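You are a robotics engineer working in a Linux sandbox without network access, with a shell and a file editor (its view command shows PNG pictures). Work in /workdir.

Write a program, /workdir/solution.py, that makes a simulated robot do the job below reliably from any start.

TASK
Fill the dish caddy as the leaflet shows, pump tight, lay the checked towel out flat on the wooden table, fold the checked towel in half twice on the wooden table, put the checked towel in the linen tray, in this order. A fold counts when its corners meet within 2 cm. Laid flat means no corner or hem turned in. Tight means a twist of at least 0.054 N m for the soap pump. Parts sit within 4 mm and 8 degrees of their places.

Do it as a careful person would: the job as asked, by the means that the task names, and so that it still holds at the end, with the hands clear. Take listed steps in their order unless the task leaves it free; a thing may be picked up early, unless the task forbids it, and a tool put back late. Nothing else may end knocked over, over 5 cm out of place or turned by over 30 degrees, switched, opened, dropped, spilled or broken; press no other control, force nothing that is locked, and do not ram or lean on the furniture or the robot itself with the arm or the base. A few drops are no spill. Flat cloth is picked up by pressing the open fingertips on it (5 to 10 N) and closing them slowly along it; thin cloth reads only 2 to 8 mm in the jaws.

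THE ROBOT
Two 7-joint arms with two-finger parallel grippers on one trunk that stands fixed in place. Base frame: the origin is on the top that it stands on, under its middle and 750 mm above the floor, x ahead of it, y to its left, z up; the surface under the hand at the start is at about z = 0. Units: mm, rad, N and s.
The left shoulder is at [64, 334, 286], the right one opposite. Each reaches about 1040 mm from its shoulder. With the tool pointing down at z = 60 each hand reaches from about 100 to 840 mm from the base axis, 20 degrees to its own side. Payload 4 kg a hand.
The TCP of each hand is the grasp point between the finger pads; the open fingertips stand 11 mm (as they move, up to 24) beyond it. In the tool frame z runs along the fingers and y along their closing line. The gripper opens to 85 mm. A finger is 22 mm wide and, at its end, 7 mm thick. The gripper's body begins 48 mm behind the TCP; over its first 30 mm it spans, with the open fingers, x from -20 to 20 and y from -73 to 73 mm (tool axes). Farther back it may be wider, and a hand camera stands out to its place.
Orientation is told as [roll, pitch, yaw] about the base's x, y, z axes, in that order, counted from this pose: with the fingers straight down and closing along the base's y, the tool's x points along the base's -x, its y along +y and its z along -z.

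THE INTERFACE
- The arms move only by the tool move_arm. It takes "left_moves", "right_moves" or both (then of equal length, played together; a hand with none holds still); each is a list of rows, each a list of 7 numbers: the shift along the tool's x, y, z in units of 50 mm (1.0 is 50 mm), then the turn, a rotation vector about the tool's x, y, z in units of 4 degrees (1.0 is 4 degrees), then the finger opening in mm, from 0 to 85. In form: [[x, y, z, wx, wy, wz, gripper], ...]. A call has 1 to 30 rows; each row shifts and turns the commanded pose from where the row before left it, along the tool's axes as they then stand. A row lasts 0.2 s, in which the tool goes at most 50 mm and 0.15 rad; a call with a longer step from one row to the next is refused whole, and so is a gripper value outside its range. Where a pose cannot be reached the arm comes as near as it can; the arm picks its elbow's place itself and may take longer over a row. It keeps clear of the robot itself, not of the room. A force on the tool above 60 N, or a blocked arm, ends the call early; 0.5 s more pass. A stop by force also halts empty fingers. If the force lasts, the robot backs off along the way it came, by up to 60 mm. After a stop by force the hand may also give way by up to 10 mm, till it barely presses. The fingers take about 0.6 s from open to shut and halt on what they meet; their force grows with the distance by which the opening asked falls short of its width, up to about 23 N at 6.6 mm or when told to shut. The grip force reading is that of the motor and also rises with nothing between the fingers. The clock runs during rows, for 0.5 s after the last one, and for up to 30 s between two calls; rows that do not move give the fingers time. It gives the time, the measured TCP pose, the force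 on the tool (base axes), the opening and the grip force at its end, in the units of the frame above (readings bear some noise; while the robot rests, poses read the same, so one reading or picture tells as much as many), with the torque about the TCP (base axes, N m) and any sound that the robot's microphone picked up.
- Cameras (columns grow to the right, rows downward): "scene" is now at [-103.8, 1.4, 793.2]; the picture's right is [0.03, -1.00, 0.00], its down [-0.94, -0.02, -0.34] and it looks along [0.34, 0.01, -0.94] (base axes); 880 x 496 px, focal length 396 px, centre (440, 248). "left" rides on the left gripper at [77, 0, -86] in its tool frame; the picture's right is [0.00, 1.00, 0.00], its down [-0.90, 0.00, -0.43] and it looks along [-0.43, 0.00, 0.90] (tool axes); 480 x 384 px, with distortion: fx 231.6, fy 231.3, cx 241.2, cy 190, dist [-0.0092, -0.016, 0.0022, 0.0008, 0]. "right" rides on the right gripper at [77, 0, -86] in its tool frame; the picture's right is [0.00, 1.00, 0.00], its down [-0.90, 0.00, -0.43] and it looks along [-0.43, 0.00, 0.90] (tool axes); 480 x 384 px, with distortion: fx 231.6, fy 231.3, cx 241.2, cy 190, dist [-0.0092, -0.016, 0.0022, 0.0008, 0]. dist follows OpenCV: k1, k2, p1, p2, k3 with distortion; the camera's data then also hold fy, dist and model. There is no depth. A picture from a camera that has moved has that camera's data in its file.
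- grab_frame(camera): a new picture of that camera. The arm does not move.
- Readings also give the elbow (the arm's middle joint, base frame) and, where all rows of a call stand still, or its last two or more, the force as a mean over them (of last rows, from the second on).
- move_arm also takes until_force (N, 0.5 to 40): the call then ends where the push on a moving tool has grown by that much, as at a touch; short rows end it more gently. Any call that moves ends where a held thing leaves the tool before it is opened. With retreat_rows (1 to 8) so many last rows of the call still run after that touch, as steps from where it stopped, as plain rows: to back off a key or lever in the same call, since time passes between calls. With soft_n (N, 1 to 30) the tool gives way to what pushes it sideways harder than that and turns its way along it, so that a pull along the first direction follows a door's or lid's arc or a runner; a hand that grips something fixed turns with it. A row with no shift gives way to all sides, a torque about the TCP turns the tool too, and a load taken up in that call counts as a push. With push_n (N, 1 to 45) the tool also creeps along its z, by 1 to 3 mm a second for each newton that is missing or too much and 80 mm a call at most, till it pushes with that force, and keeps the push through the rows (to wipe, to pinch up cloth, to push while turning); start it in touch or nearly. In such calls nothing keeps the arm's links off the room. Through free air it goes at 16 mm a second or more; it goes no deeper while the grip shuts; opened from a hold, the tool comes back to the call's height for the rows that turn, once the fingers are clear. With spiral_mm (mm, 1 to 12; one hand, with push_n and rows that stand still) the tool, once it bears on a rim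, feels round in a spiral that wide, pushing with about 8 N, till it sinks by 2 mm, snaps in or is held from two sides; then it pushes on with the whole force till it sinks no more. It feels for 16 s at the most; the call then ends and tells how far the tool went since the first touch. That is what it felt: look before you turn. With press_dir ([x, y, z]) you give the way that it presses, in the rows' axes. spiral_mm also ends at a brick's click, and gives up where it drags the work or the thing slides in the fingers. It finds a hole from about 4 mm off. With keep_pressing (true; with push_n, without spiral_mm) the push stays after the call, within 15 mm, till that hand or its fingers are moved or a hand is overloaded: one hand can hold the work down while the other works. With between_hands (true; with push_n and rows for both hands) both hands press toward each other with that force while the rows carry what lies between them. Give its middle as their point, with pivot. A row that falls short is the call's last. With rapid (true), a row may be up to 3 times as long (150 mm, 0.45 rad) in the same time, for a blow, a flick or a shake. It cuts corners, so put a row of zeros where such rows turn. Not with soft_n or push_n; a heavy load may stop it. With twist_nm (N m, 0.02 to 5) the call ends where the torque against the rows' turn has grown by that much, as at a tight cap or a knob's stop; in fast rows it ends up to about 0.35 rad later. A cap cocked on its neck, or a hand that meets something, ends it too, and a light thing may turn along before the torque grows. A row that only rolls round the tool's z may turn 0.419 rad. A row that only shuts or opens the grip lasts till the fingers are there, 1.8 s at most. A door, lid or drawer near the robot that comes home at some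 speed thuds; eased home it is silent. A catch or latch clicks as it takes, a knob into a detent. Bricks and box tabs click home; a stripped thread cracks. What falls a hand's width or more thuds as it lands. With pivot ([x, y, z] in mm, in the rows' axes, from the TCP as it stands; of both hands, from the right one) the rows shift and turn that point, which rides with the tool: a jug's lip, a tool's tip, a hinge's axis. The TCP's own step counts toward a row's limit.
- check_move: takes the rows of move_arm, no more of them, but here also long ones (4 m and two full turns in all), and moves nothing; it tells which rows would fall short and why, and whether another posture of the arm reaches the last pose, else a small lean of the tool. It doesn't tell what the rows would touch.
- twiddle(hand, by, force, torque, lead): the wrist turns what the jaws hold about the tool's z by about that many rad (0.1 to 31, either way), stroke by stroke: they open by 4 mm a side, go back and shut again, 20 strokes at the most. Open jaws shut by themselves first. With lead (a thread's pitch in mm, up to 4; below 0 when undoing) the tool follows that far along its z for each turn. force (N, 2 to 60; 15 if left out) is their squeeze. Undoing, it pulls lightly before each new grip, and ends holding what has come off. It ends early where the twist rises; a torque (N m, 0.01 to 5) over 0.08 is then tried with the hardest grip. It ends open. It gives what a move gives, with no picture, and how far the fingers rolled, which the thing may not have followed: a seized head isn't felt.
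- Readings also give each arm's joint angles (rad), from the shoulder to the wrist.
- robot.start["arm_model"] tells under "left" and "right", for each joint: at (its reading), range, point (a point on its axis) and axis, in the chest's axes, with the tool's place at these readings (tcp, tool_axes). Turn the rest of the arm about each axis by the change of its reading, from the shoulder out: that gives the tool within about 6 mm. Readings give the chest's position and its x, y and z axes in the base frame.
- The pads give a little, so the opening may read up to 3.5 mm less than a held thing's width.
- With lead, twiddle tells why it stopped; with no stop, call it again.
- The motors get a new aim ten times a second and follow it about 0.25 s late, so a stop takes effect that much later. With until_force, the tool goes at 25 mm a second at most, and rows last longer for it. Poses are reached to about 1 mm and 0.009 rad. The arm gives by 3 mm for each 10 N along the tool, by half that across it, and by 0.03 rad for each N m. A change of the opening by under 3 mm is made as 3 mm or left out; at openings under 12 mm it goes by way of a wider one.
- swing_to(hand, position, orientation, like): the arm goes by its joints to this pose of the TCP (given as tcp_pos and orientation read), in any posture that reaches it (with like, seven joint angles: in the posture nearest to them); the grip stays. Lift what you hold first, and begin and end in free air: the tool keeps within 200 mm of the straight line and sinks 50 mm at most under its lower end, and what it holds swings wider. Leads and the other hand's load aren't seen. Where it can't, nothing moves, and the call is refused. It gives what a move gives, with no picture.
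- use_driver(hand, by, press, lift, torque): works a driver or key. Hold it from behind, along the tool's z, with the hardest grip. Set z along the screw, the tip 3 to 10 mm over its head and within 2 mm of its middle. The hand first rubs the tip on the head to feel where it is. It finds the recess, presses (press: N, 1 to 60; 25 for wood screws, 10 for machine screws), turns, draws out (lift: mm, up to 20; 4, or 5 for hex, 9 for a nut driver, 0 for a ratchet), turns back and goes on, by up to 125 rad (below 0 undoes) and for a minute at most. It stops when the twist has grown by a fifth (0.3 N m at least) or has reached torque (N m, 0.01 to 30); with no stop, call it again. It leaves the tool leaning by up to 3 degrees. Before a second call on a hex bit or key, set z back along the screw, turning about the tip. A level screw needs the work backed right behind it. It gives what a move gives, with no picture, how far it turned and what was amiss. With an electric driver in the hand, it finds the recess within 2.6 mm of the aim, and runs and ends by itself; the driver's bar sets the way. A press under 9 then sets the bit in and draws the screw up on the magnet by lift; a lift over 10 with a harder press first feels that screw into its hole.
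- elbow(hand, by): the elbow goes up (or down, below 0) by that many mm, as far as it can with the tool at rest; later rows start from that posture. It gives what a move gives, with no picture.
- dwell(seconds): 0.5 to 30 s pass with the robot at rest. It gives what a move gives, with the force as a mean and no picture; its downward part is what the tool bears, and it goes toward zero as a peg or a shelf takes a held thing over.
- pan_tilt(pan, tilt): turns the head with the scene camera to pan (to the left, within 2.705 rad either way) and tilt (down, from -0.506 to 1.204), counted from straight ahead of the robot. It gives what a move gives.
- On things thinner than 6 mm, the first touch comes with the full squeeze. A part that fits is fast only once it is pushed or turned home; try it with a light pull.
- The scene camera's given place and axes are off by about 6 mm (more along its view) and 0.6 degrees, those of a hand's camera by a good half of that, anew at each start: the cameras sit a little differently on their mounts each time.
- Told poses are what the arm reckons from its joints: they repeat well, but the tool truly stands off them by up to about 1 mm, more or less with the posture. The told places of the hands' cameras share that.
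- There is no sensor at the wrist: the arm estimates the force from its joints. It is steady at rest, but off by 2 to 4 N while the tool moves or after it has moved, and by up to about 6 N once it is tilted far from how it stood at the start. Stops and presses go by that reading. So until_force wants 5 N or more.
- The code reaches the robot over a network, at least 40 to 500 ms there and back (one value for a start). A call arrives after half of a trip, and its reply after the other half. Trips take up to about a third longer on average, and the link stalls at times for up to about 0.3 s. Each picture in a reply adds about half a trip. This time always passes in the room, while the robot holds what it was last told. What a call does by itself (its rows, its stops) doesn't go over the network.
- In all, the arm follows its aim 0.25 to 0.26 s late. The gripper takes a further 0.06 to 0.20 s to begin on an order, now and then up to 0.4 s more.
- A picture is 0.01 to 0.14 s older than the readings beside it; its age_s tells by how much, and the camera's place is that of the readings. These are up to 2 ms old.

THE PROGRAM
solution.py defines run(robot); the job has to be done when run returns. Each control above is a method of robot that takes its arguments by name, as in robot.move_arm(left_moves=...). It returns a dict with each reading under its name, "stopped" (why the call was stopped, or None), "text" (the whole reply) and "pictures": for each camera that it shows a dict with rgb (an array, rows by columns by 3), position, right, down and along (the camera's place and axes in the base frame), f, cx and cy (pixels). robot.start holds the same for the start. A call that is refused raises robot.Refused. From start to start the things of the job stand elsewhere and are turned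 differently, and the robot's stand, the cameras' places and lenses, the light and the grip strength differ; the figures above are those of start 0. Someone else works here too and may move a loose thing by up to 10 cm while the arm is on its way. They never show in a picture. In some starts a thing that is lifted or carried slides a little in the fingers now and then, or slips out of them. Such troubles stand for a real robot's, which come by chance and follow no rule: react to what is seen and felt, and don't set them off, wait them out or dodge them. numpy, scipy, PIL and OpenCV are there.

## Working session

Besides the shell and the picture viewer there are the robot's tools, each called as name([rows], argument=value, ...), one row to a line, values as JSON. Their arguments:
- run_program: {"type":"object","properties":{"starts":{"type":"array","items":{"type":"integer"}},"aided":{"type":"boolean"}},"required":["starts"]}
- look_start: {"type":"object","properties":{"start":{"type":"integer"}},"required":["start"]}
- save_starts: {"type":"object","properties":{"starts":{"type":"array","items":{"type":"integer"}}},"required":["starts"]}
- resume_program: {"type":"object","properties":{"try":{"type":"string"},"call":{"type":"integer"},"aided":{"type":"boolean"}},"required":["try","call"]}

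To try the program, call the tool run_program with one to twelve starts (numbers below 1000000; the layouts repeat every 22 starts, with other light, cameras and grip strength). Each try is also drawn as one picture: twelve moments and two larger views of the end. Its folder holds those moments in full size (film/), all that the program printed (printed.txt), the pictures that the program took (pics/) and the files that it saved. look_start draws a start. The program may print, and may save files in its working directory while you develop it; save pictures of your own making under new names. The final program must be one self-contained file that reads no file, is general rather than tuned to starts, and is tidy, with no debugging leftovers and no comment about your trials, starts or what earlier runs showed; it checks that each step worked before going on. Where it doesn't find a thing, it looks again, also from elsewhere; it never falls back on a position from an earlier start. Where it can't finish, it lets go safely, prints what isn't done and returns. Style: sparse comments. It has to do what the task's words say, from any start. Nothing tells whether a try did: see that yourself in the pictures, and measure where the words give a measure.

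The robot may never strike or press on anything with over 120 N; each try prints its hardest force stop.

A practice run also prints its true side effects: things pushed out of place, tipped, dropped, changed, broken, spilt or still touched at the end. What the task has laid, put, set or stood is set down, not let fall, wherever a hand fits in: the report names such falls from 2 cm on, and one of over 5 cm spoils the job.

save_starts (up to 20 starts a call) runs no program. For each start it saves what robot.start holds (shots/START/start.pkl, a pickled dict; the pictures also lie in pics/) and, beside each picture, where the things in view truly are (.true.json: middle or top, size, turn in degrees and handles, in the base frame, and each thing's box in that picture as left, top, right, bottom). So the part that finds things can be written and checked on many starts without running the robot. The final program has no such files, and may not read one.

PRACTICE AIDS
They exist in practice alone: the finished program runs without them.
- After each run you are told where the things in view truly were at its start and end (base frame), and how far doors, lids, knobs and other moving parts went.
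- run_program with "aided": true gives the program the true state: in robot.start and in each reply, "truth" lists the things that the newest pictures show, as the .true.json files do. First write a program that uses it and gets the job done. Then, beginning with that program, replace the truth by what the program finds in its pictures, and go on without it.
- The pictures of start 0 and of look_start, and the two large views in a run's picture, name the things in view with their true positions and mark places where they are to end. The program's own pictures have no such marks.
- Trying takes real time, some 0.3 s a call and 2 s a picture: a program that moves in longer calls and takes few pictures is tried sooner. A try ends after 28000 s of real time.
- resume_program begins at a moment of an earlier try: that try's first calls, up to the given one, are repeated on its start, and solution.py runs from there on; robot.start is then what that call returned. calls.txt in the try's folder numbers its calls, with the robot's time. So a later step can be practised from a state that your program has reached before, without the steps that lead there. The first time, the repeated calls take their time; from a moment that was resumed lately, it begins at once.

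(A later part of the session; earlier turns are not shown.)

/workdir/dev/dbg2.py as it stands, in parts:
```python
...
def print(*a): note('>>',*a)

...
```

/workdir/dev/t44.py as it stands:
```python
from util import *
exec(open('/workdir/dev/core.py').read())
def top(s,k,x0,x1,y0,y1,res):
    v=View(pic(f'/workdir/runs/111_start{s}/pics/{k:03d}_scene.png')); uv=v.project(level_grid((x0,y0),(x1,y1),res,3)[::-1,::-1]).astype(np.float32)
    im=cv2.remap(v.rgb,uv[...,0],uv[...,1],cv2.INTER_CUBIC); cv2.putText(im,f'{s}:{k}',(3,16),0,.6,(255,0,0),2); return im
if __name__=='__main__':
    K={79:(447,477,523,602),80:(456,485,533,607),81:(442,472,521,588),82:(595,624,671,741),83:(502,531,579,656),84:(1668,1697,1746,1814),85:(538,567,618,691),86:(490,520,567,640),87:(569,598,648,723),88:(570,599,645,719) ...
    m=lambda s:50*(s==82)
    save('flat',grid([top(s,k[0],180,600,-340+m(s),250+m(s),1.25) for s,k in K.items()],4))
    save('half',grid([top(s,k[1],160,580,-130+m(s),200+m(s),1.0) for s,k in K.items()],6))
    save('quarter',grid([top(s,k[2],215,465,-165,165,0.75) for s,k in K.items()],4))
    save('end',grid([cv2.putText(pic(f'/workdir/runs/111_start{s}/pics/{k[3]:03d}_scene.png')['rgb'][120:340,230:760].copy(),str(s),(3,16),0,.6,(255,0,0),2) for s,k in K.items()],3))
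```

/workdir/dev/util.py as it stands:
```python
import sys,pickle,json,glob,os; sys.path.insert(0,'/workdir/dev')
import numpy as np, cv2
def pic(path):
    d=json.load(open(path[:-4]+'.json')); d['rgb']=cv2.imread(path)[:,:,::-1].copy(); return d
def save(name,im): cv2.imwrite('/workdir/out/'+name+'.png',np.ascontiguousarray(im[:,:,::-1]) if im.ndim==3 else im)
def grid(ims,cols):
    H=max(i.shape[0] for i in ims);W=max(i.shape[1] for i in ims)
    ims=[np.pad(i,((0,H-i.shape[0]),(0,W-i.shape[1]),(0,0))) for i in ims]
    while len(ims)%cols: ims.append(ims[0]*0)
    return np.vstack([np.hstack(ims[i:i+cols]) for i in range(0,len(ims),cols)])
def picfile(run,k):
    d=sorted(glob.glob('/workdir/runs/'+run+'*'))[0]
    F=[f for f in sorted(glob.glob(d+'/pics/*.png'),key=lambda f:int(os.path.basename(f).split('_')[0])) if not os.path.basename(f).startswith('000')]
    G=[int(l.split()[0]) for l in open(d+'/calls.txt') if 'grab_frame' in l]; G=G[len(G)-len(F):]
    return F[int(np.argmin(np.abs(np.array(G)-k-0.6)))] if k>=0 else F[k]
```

View /workdir/out/flat.png

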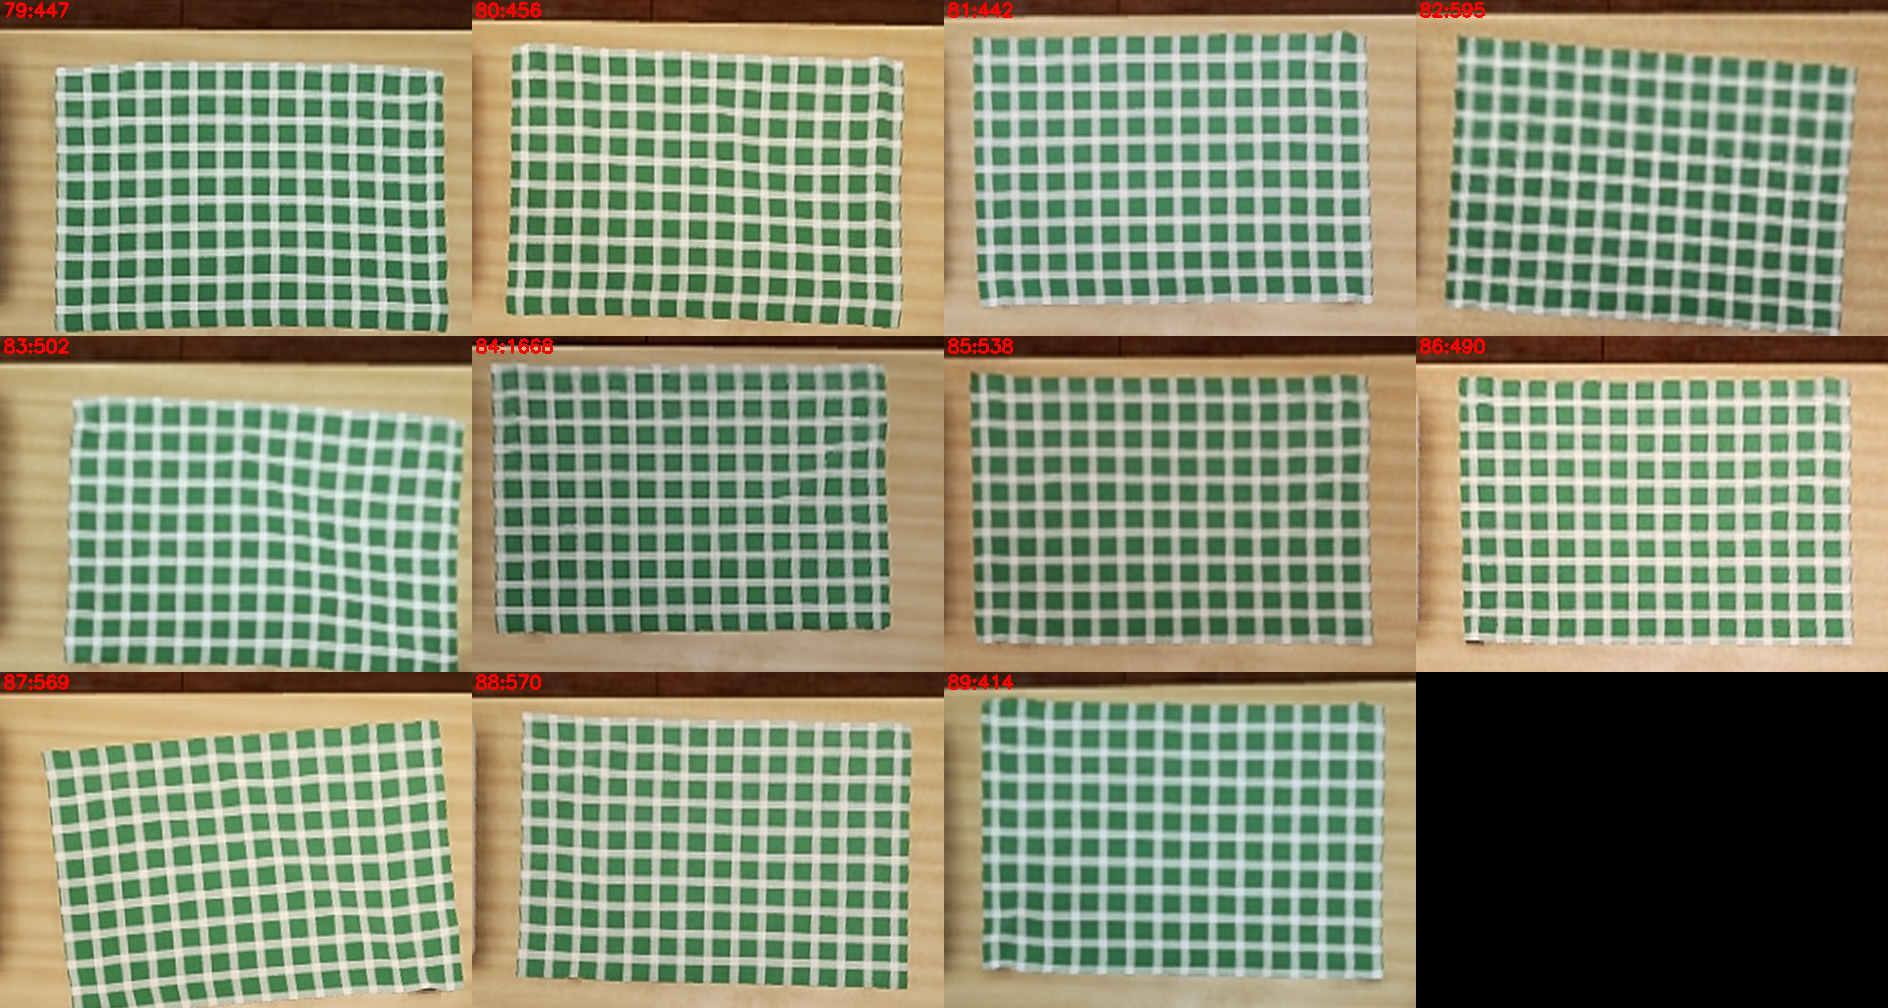

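View /workdir/out/half.png

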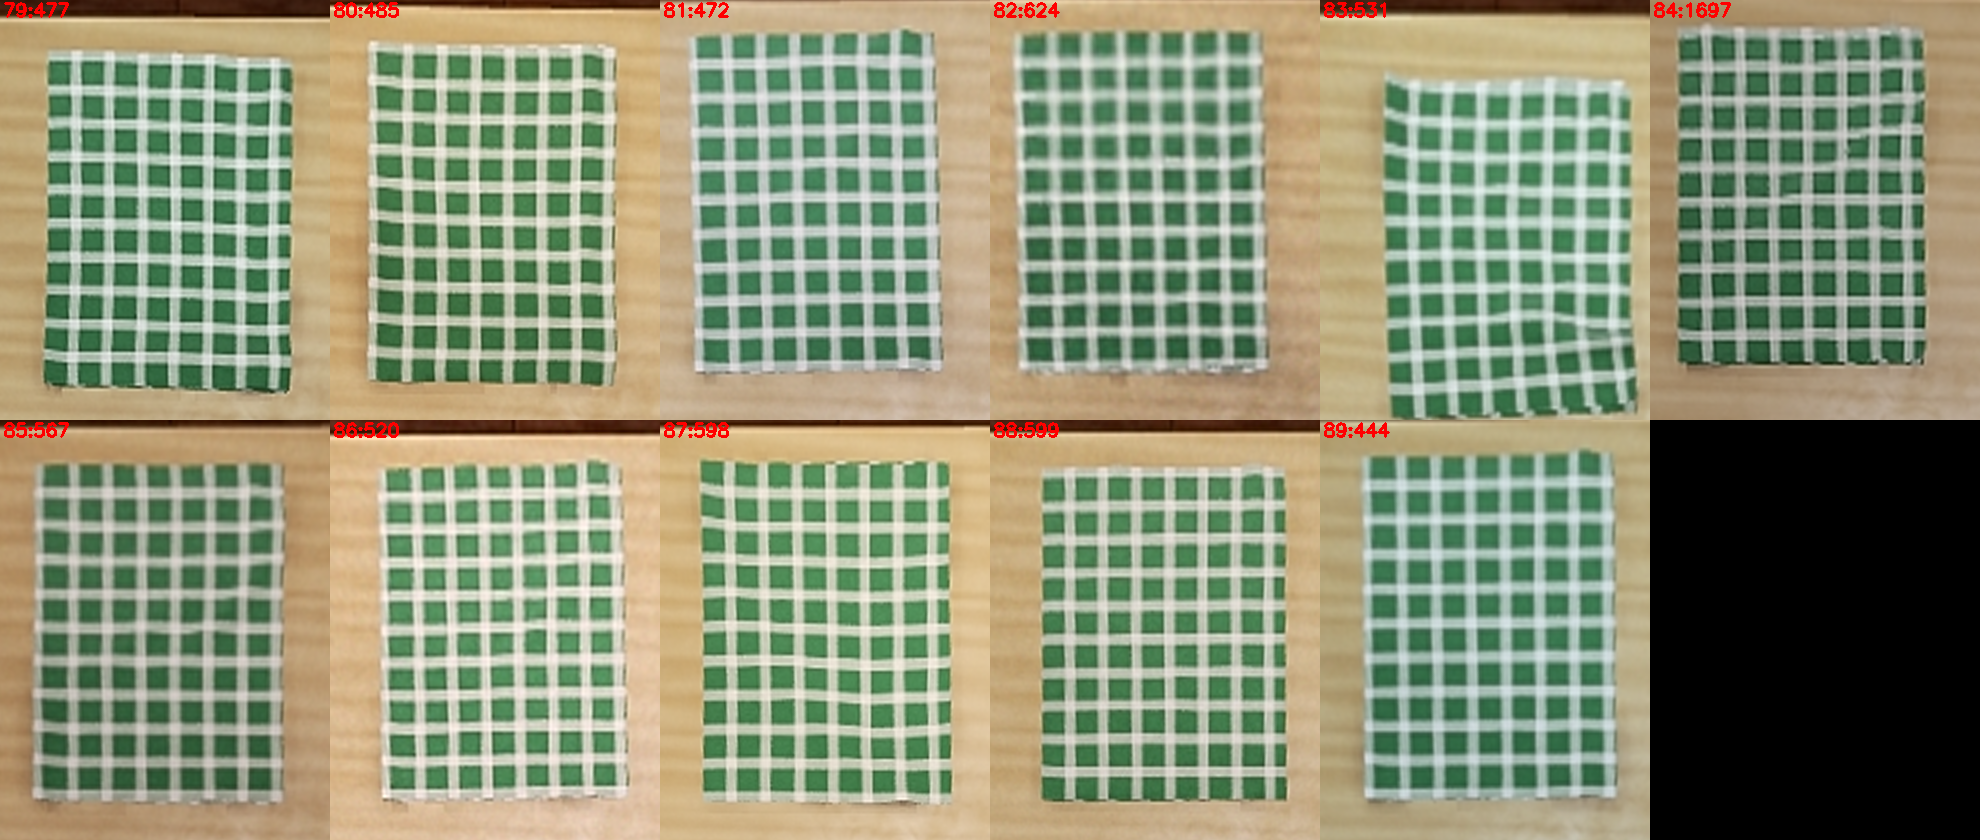

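View /workdir/out/quarter.png

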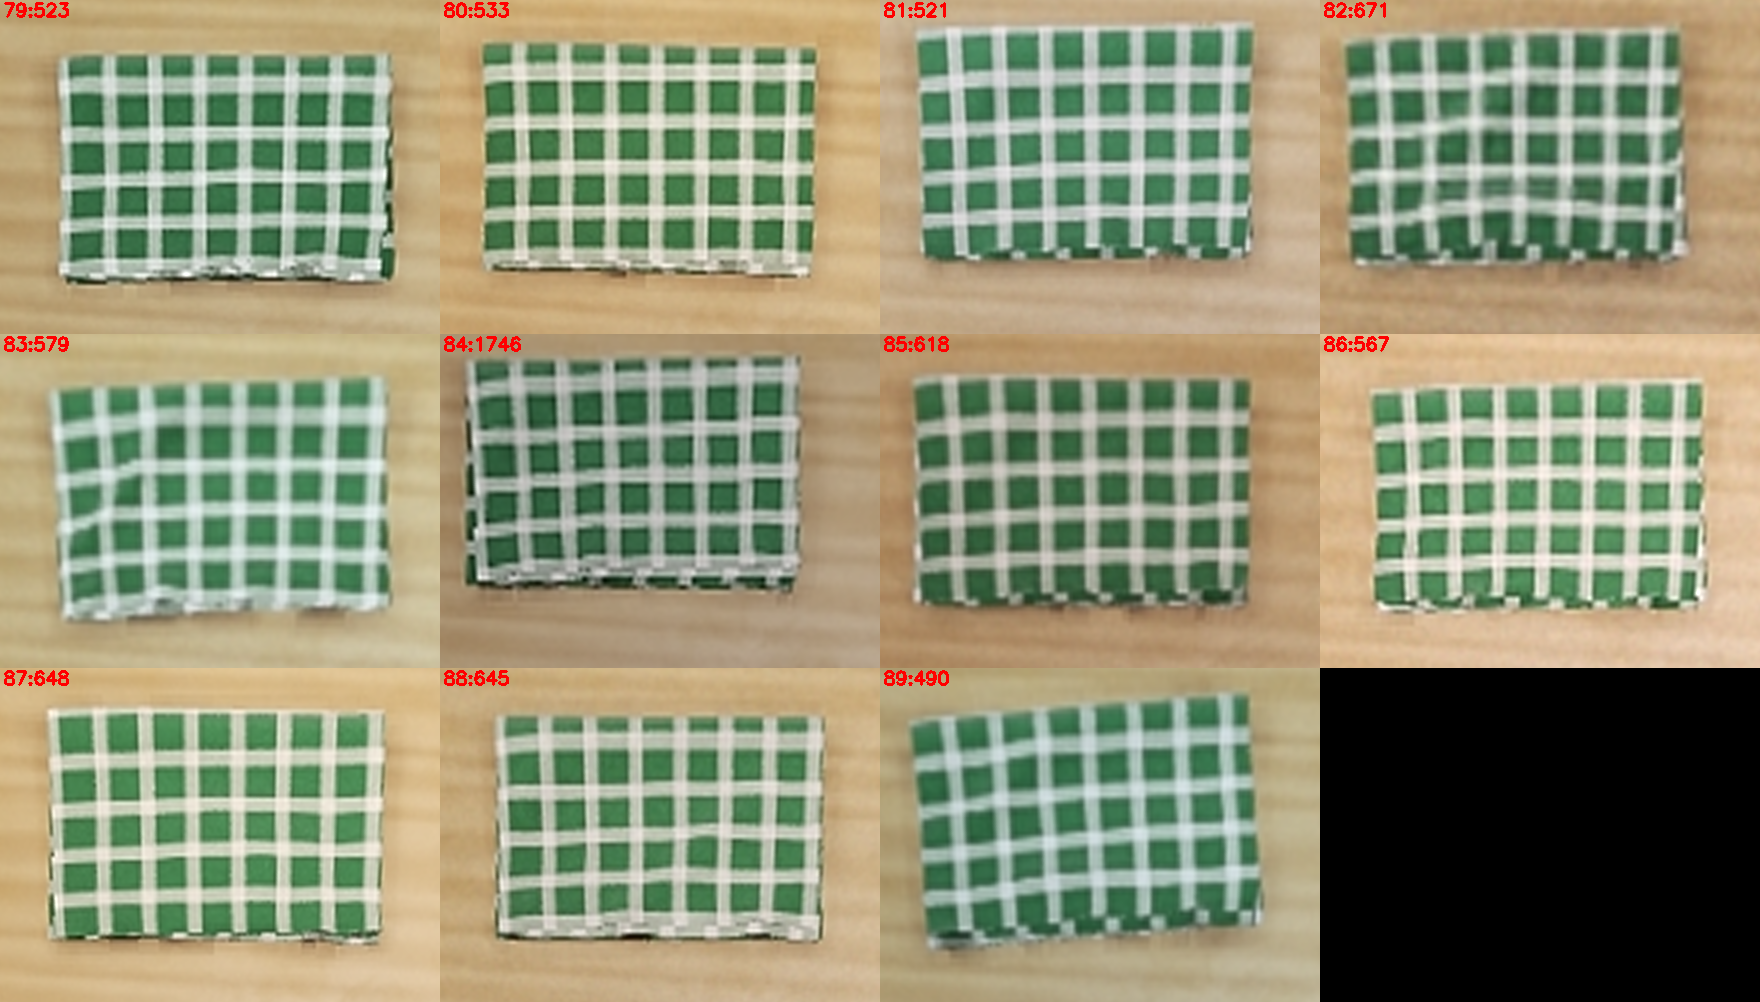

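View /workdir/out/end.png

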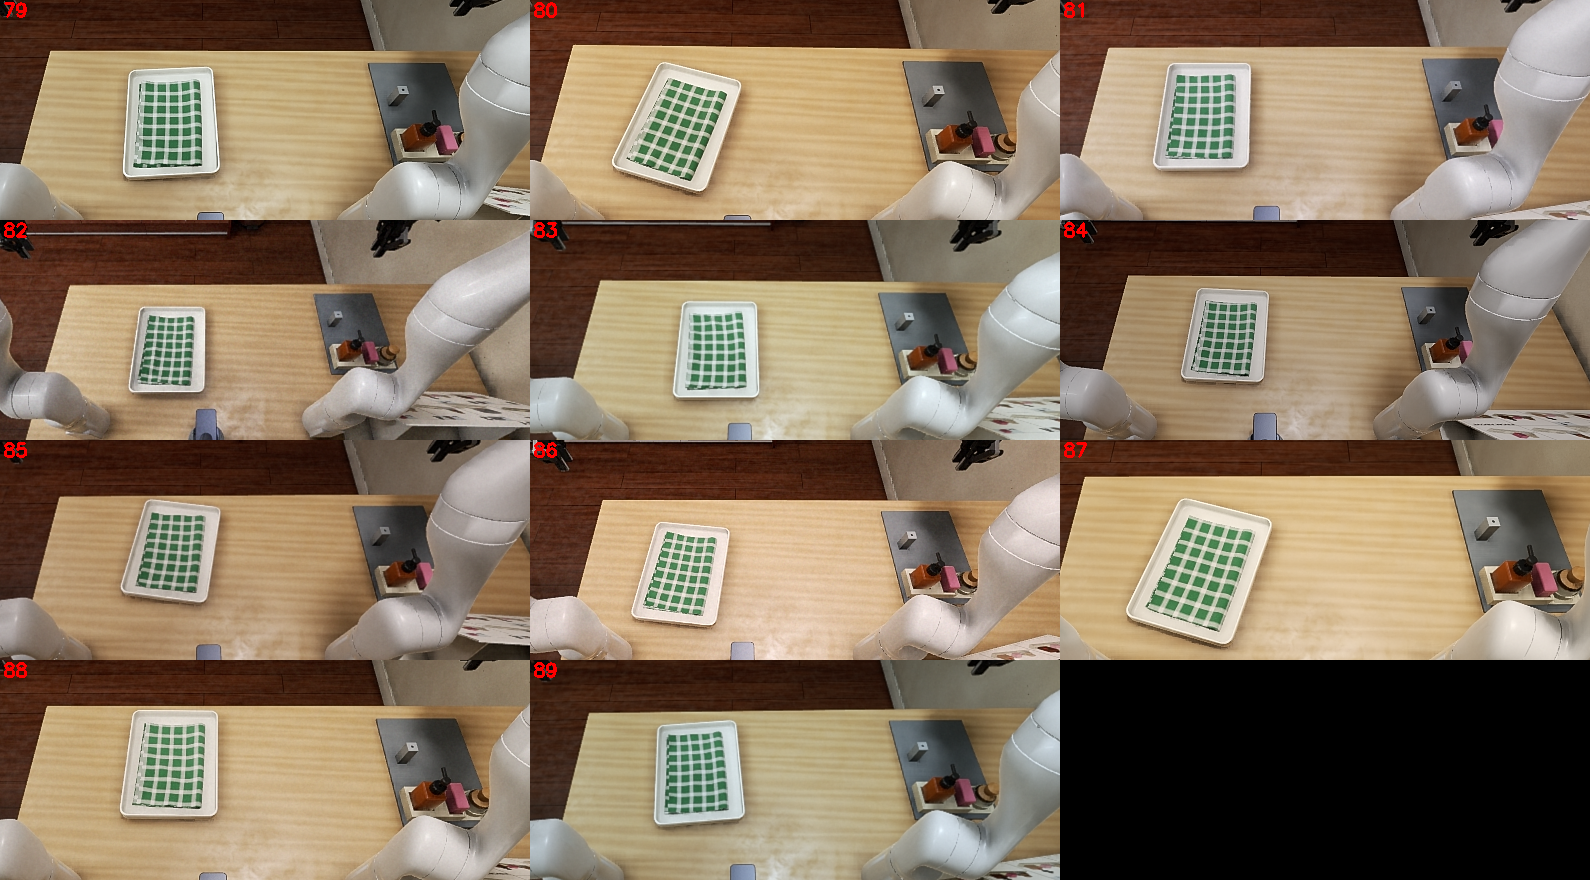

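```bash
cd /workdir/dev; python3 - <<'E'
from t44 import *
save('a',grid([top(78,k,230,640,-200,200,1.25) for k in (662,676,687,1061,1075,1086,1736,1749,1759,1769,1871,2045)],6))
E
sed -n '1694,1732p' ../runs/111_start78/calls.txt | tr '\n' ';'
```

```text
1694 3280.3 s move_arm;1695 3280.4 s grab_frame;1696 3288.0 s move_arm;1697 3289.4 s move_arm;1698 3290.1 s move_arm;1699 3290.2 s grab_frame;1700 3291.4 s move_arm;1701 3293.2 s move_arm;1702 3299.7 s move_arm;1703 3303.3 s move_arm;1704 3305.2 s move_arm;1705 3306.1 s move_arm;1706 3309.1 s move_arm;1707 3310.9 s elbow;1708 3311.0 s grab_frame;1709 3315.4 s move_arm;1710 3316.2 s move_arm;1711 3316.2 s grab_frame;1712 3317.6 s move_arm;1713 3319.3 s move_arm;1714 3322.7 s move_arm;1715 3323.8 s move_arm;1716 3324.8 s move_arm;1717 3328.5 s move_arm;1718 3328.6 s grab_frame;1719 3334.0 s move_arm;1720 3334.7 s move_arm;1721 3334.8 s grab_frame;1722 3336.0 s move_arm;1723 3337.8 s move_arm;1724 3340.9 s move_arm;1725 3342.2 s move_arm;1726 3343.9 s move_arm;1727 3347.6 s move_arm;1728 3347.7 s grab_frame;1729 3352.5 s move_arm;1730 3353.3 s move_arm;1731 3353.3 s grab_frame;1732 3355.3 s move_arm;
```

View /workdir/out/a.png

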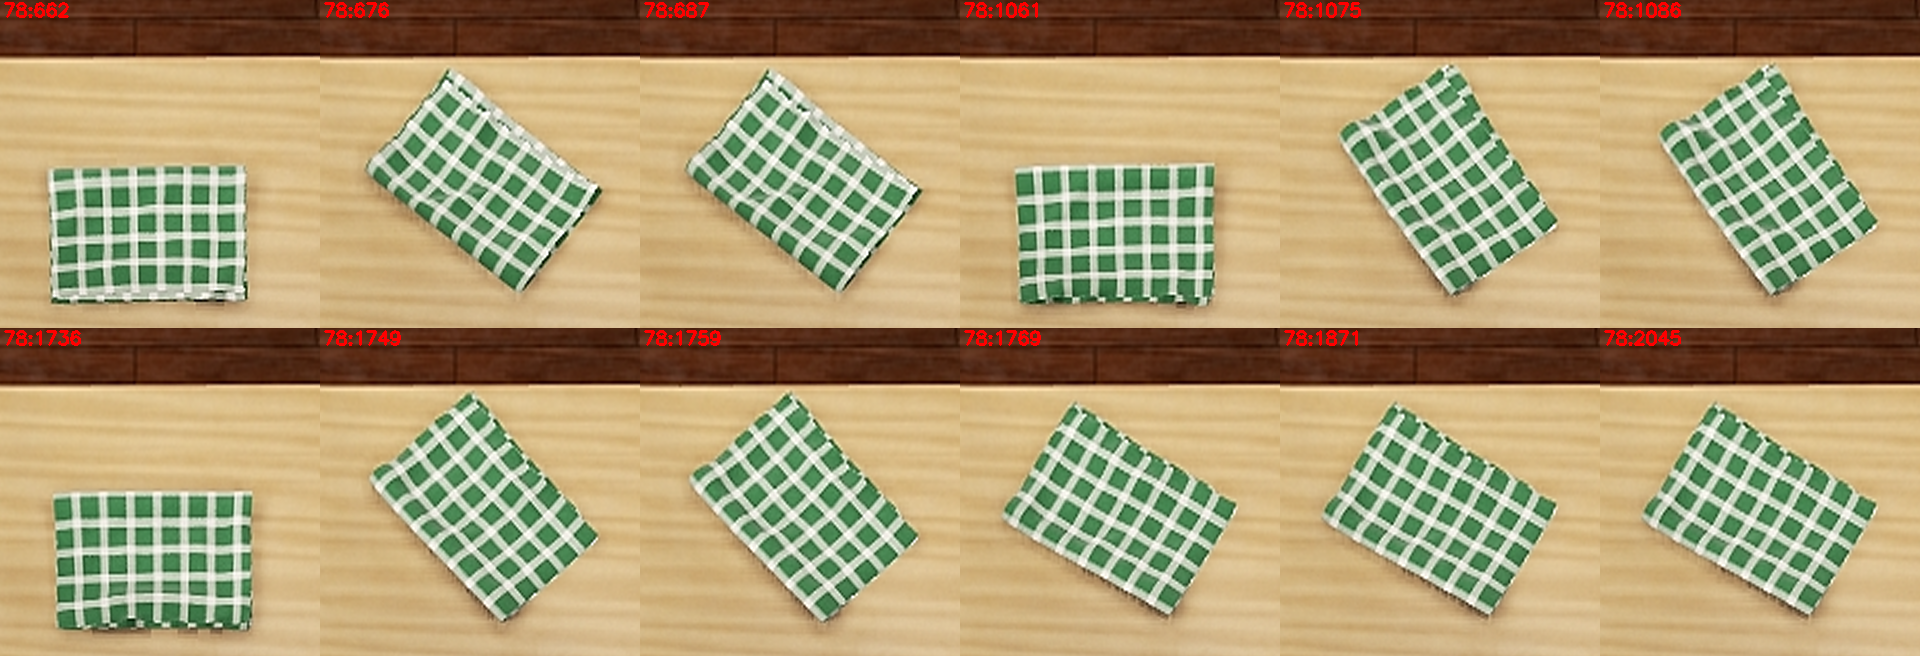

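View /workdir/runs/111_start78/film.png

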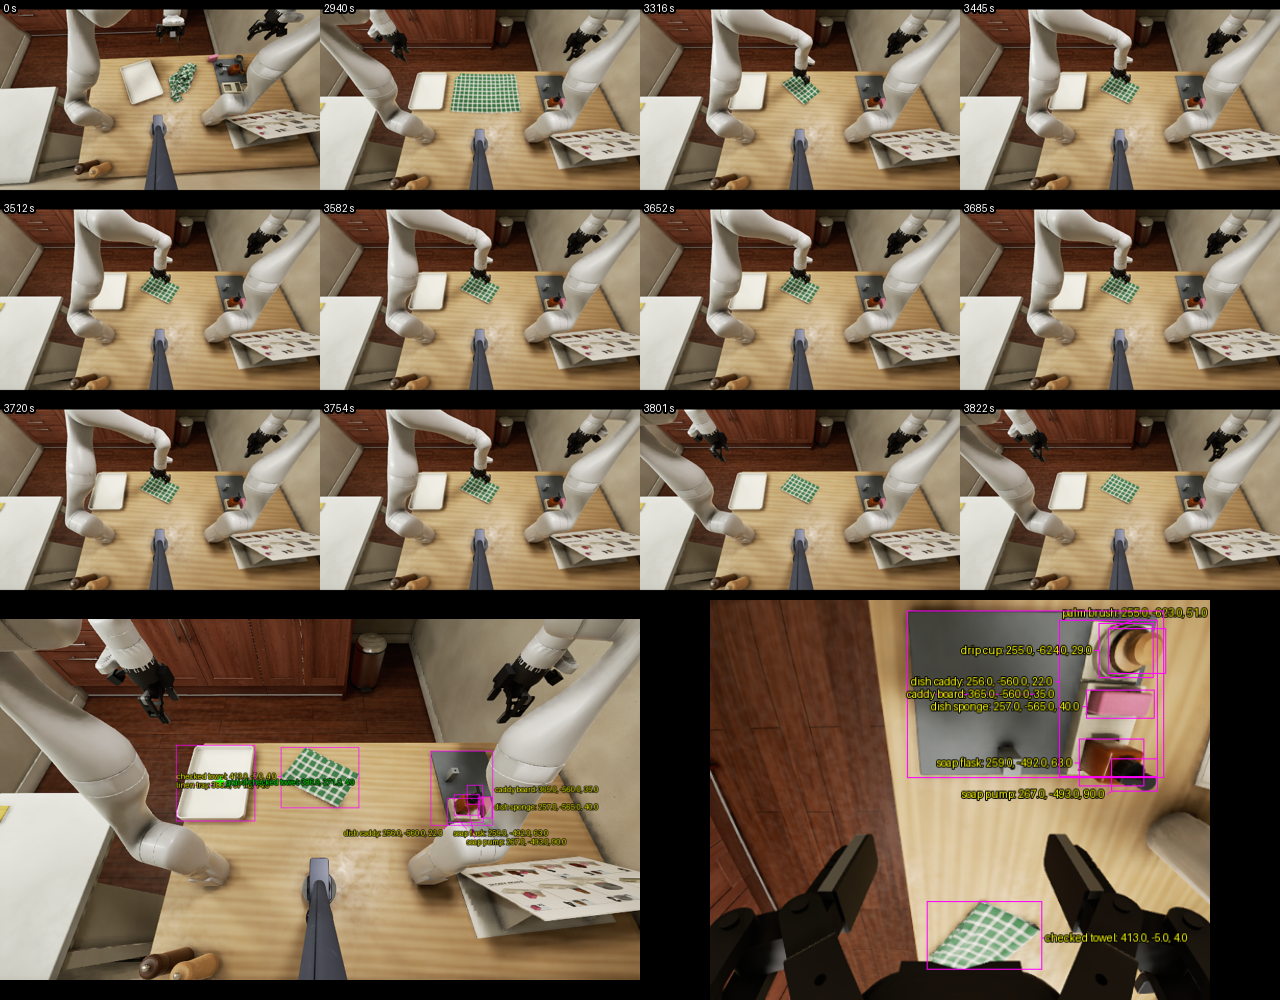

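```bash
cd /workdir && md5sum solution.py dev/final_B.py && wc -l solution.py && python3 -c "import ast;ast.parse(open('solution.py').read());print('parses')" && grep -nE "open\(|np\.load|pickle|imread|imwrite|truth" solution.py | head
```

```text
bcbb63d00d2e2670814693da9b96f6ab  solution.py
bcbb63d00d2e2670814693da9b96f6ab  dev/final_B.py
2219 solution.py
parses
```

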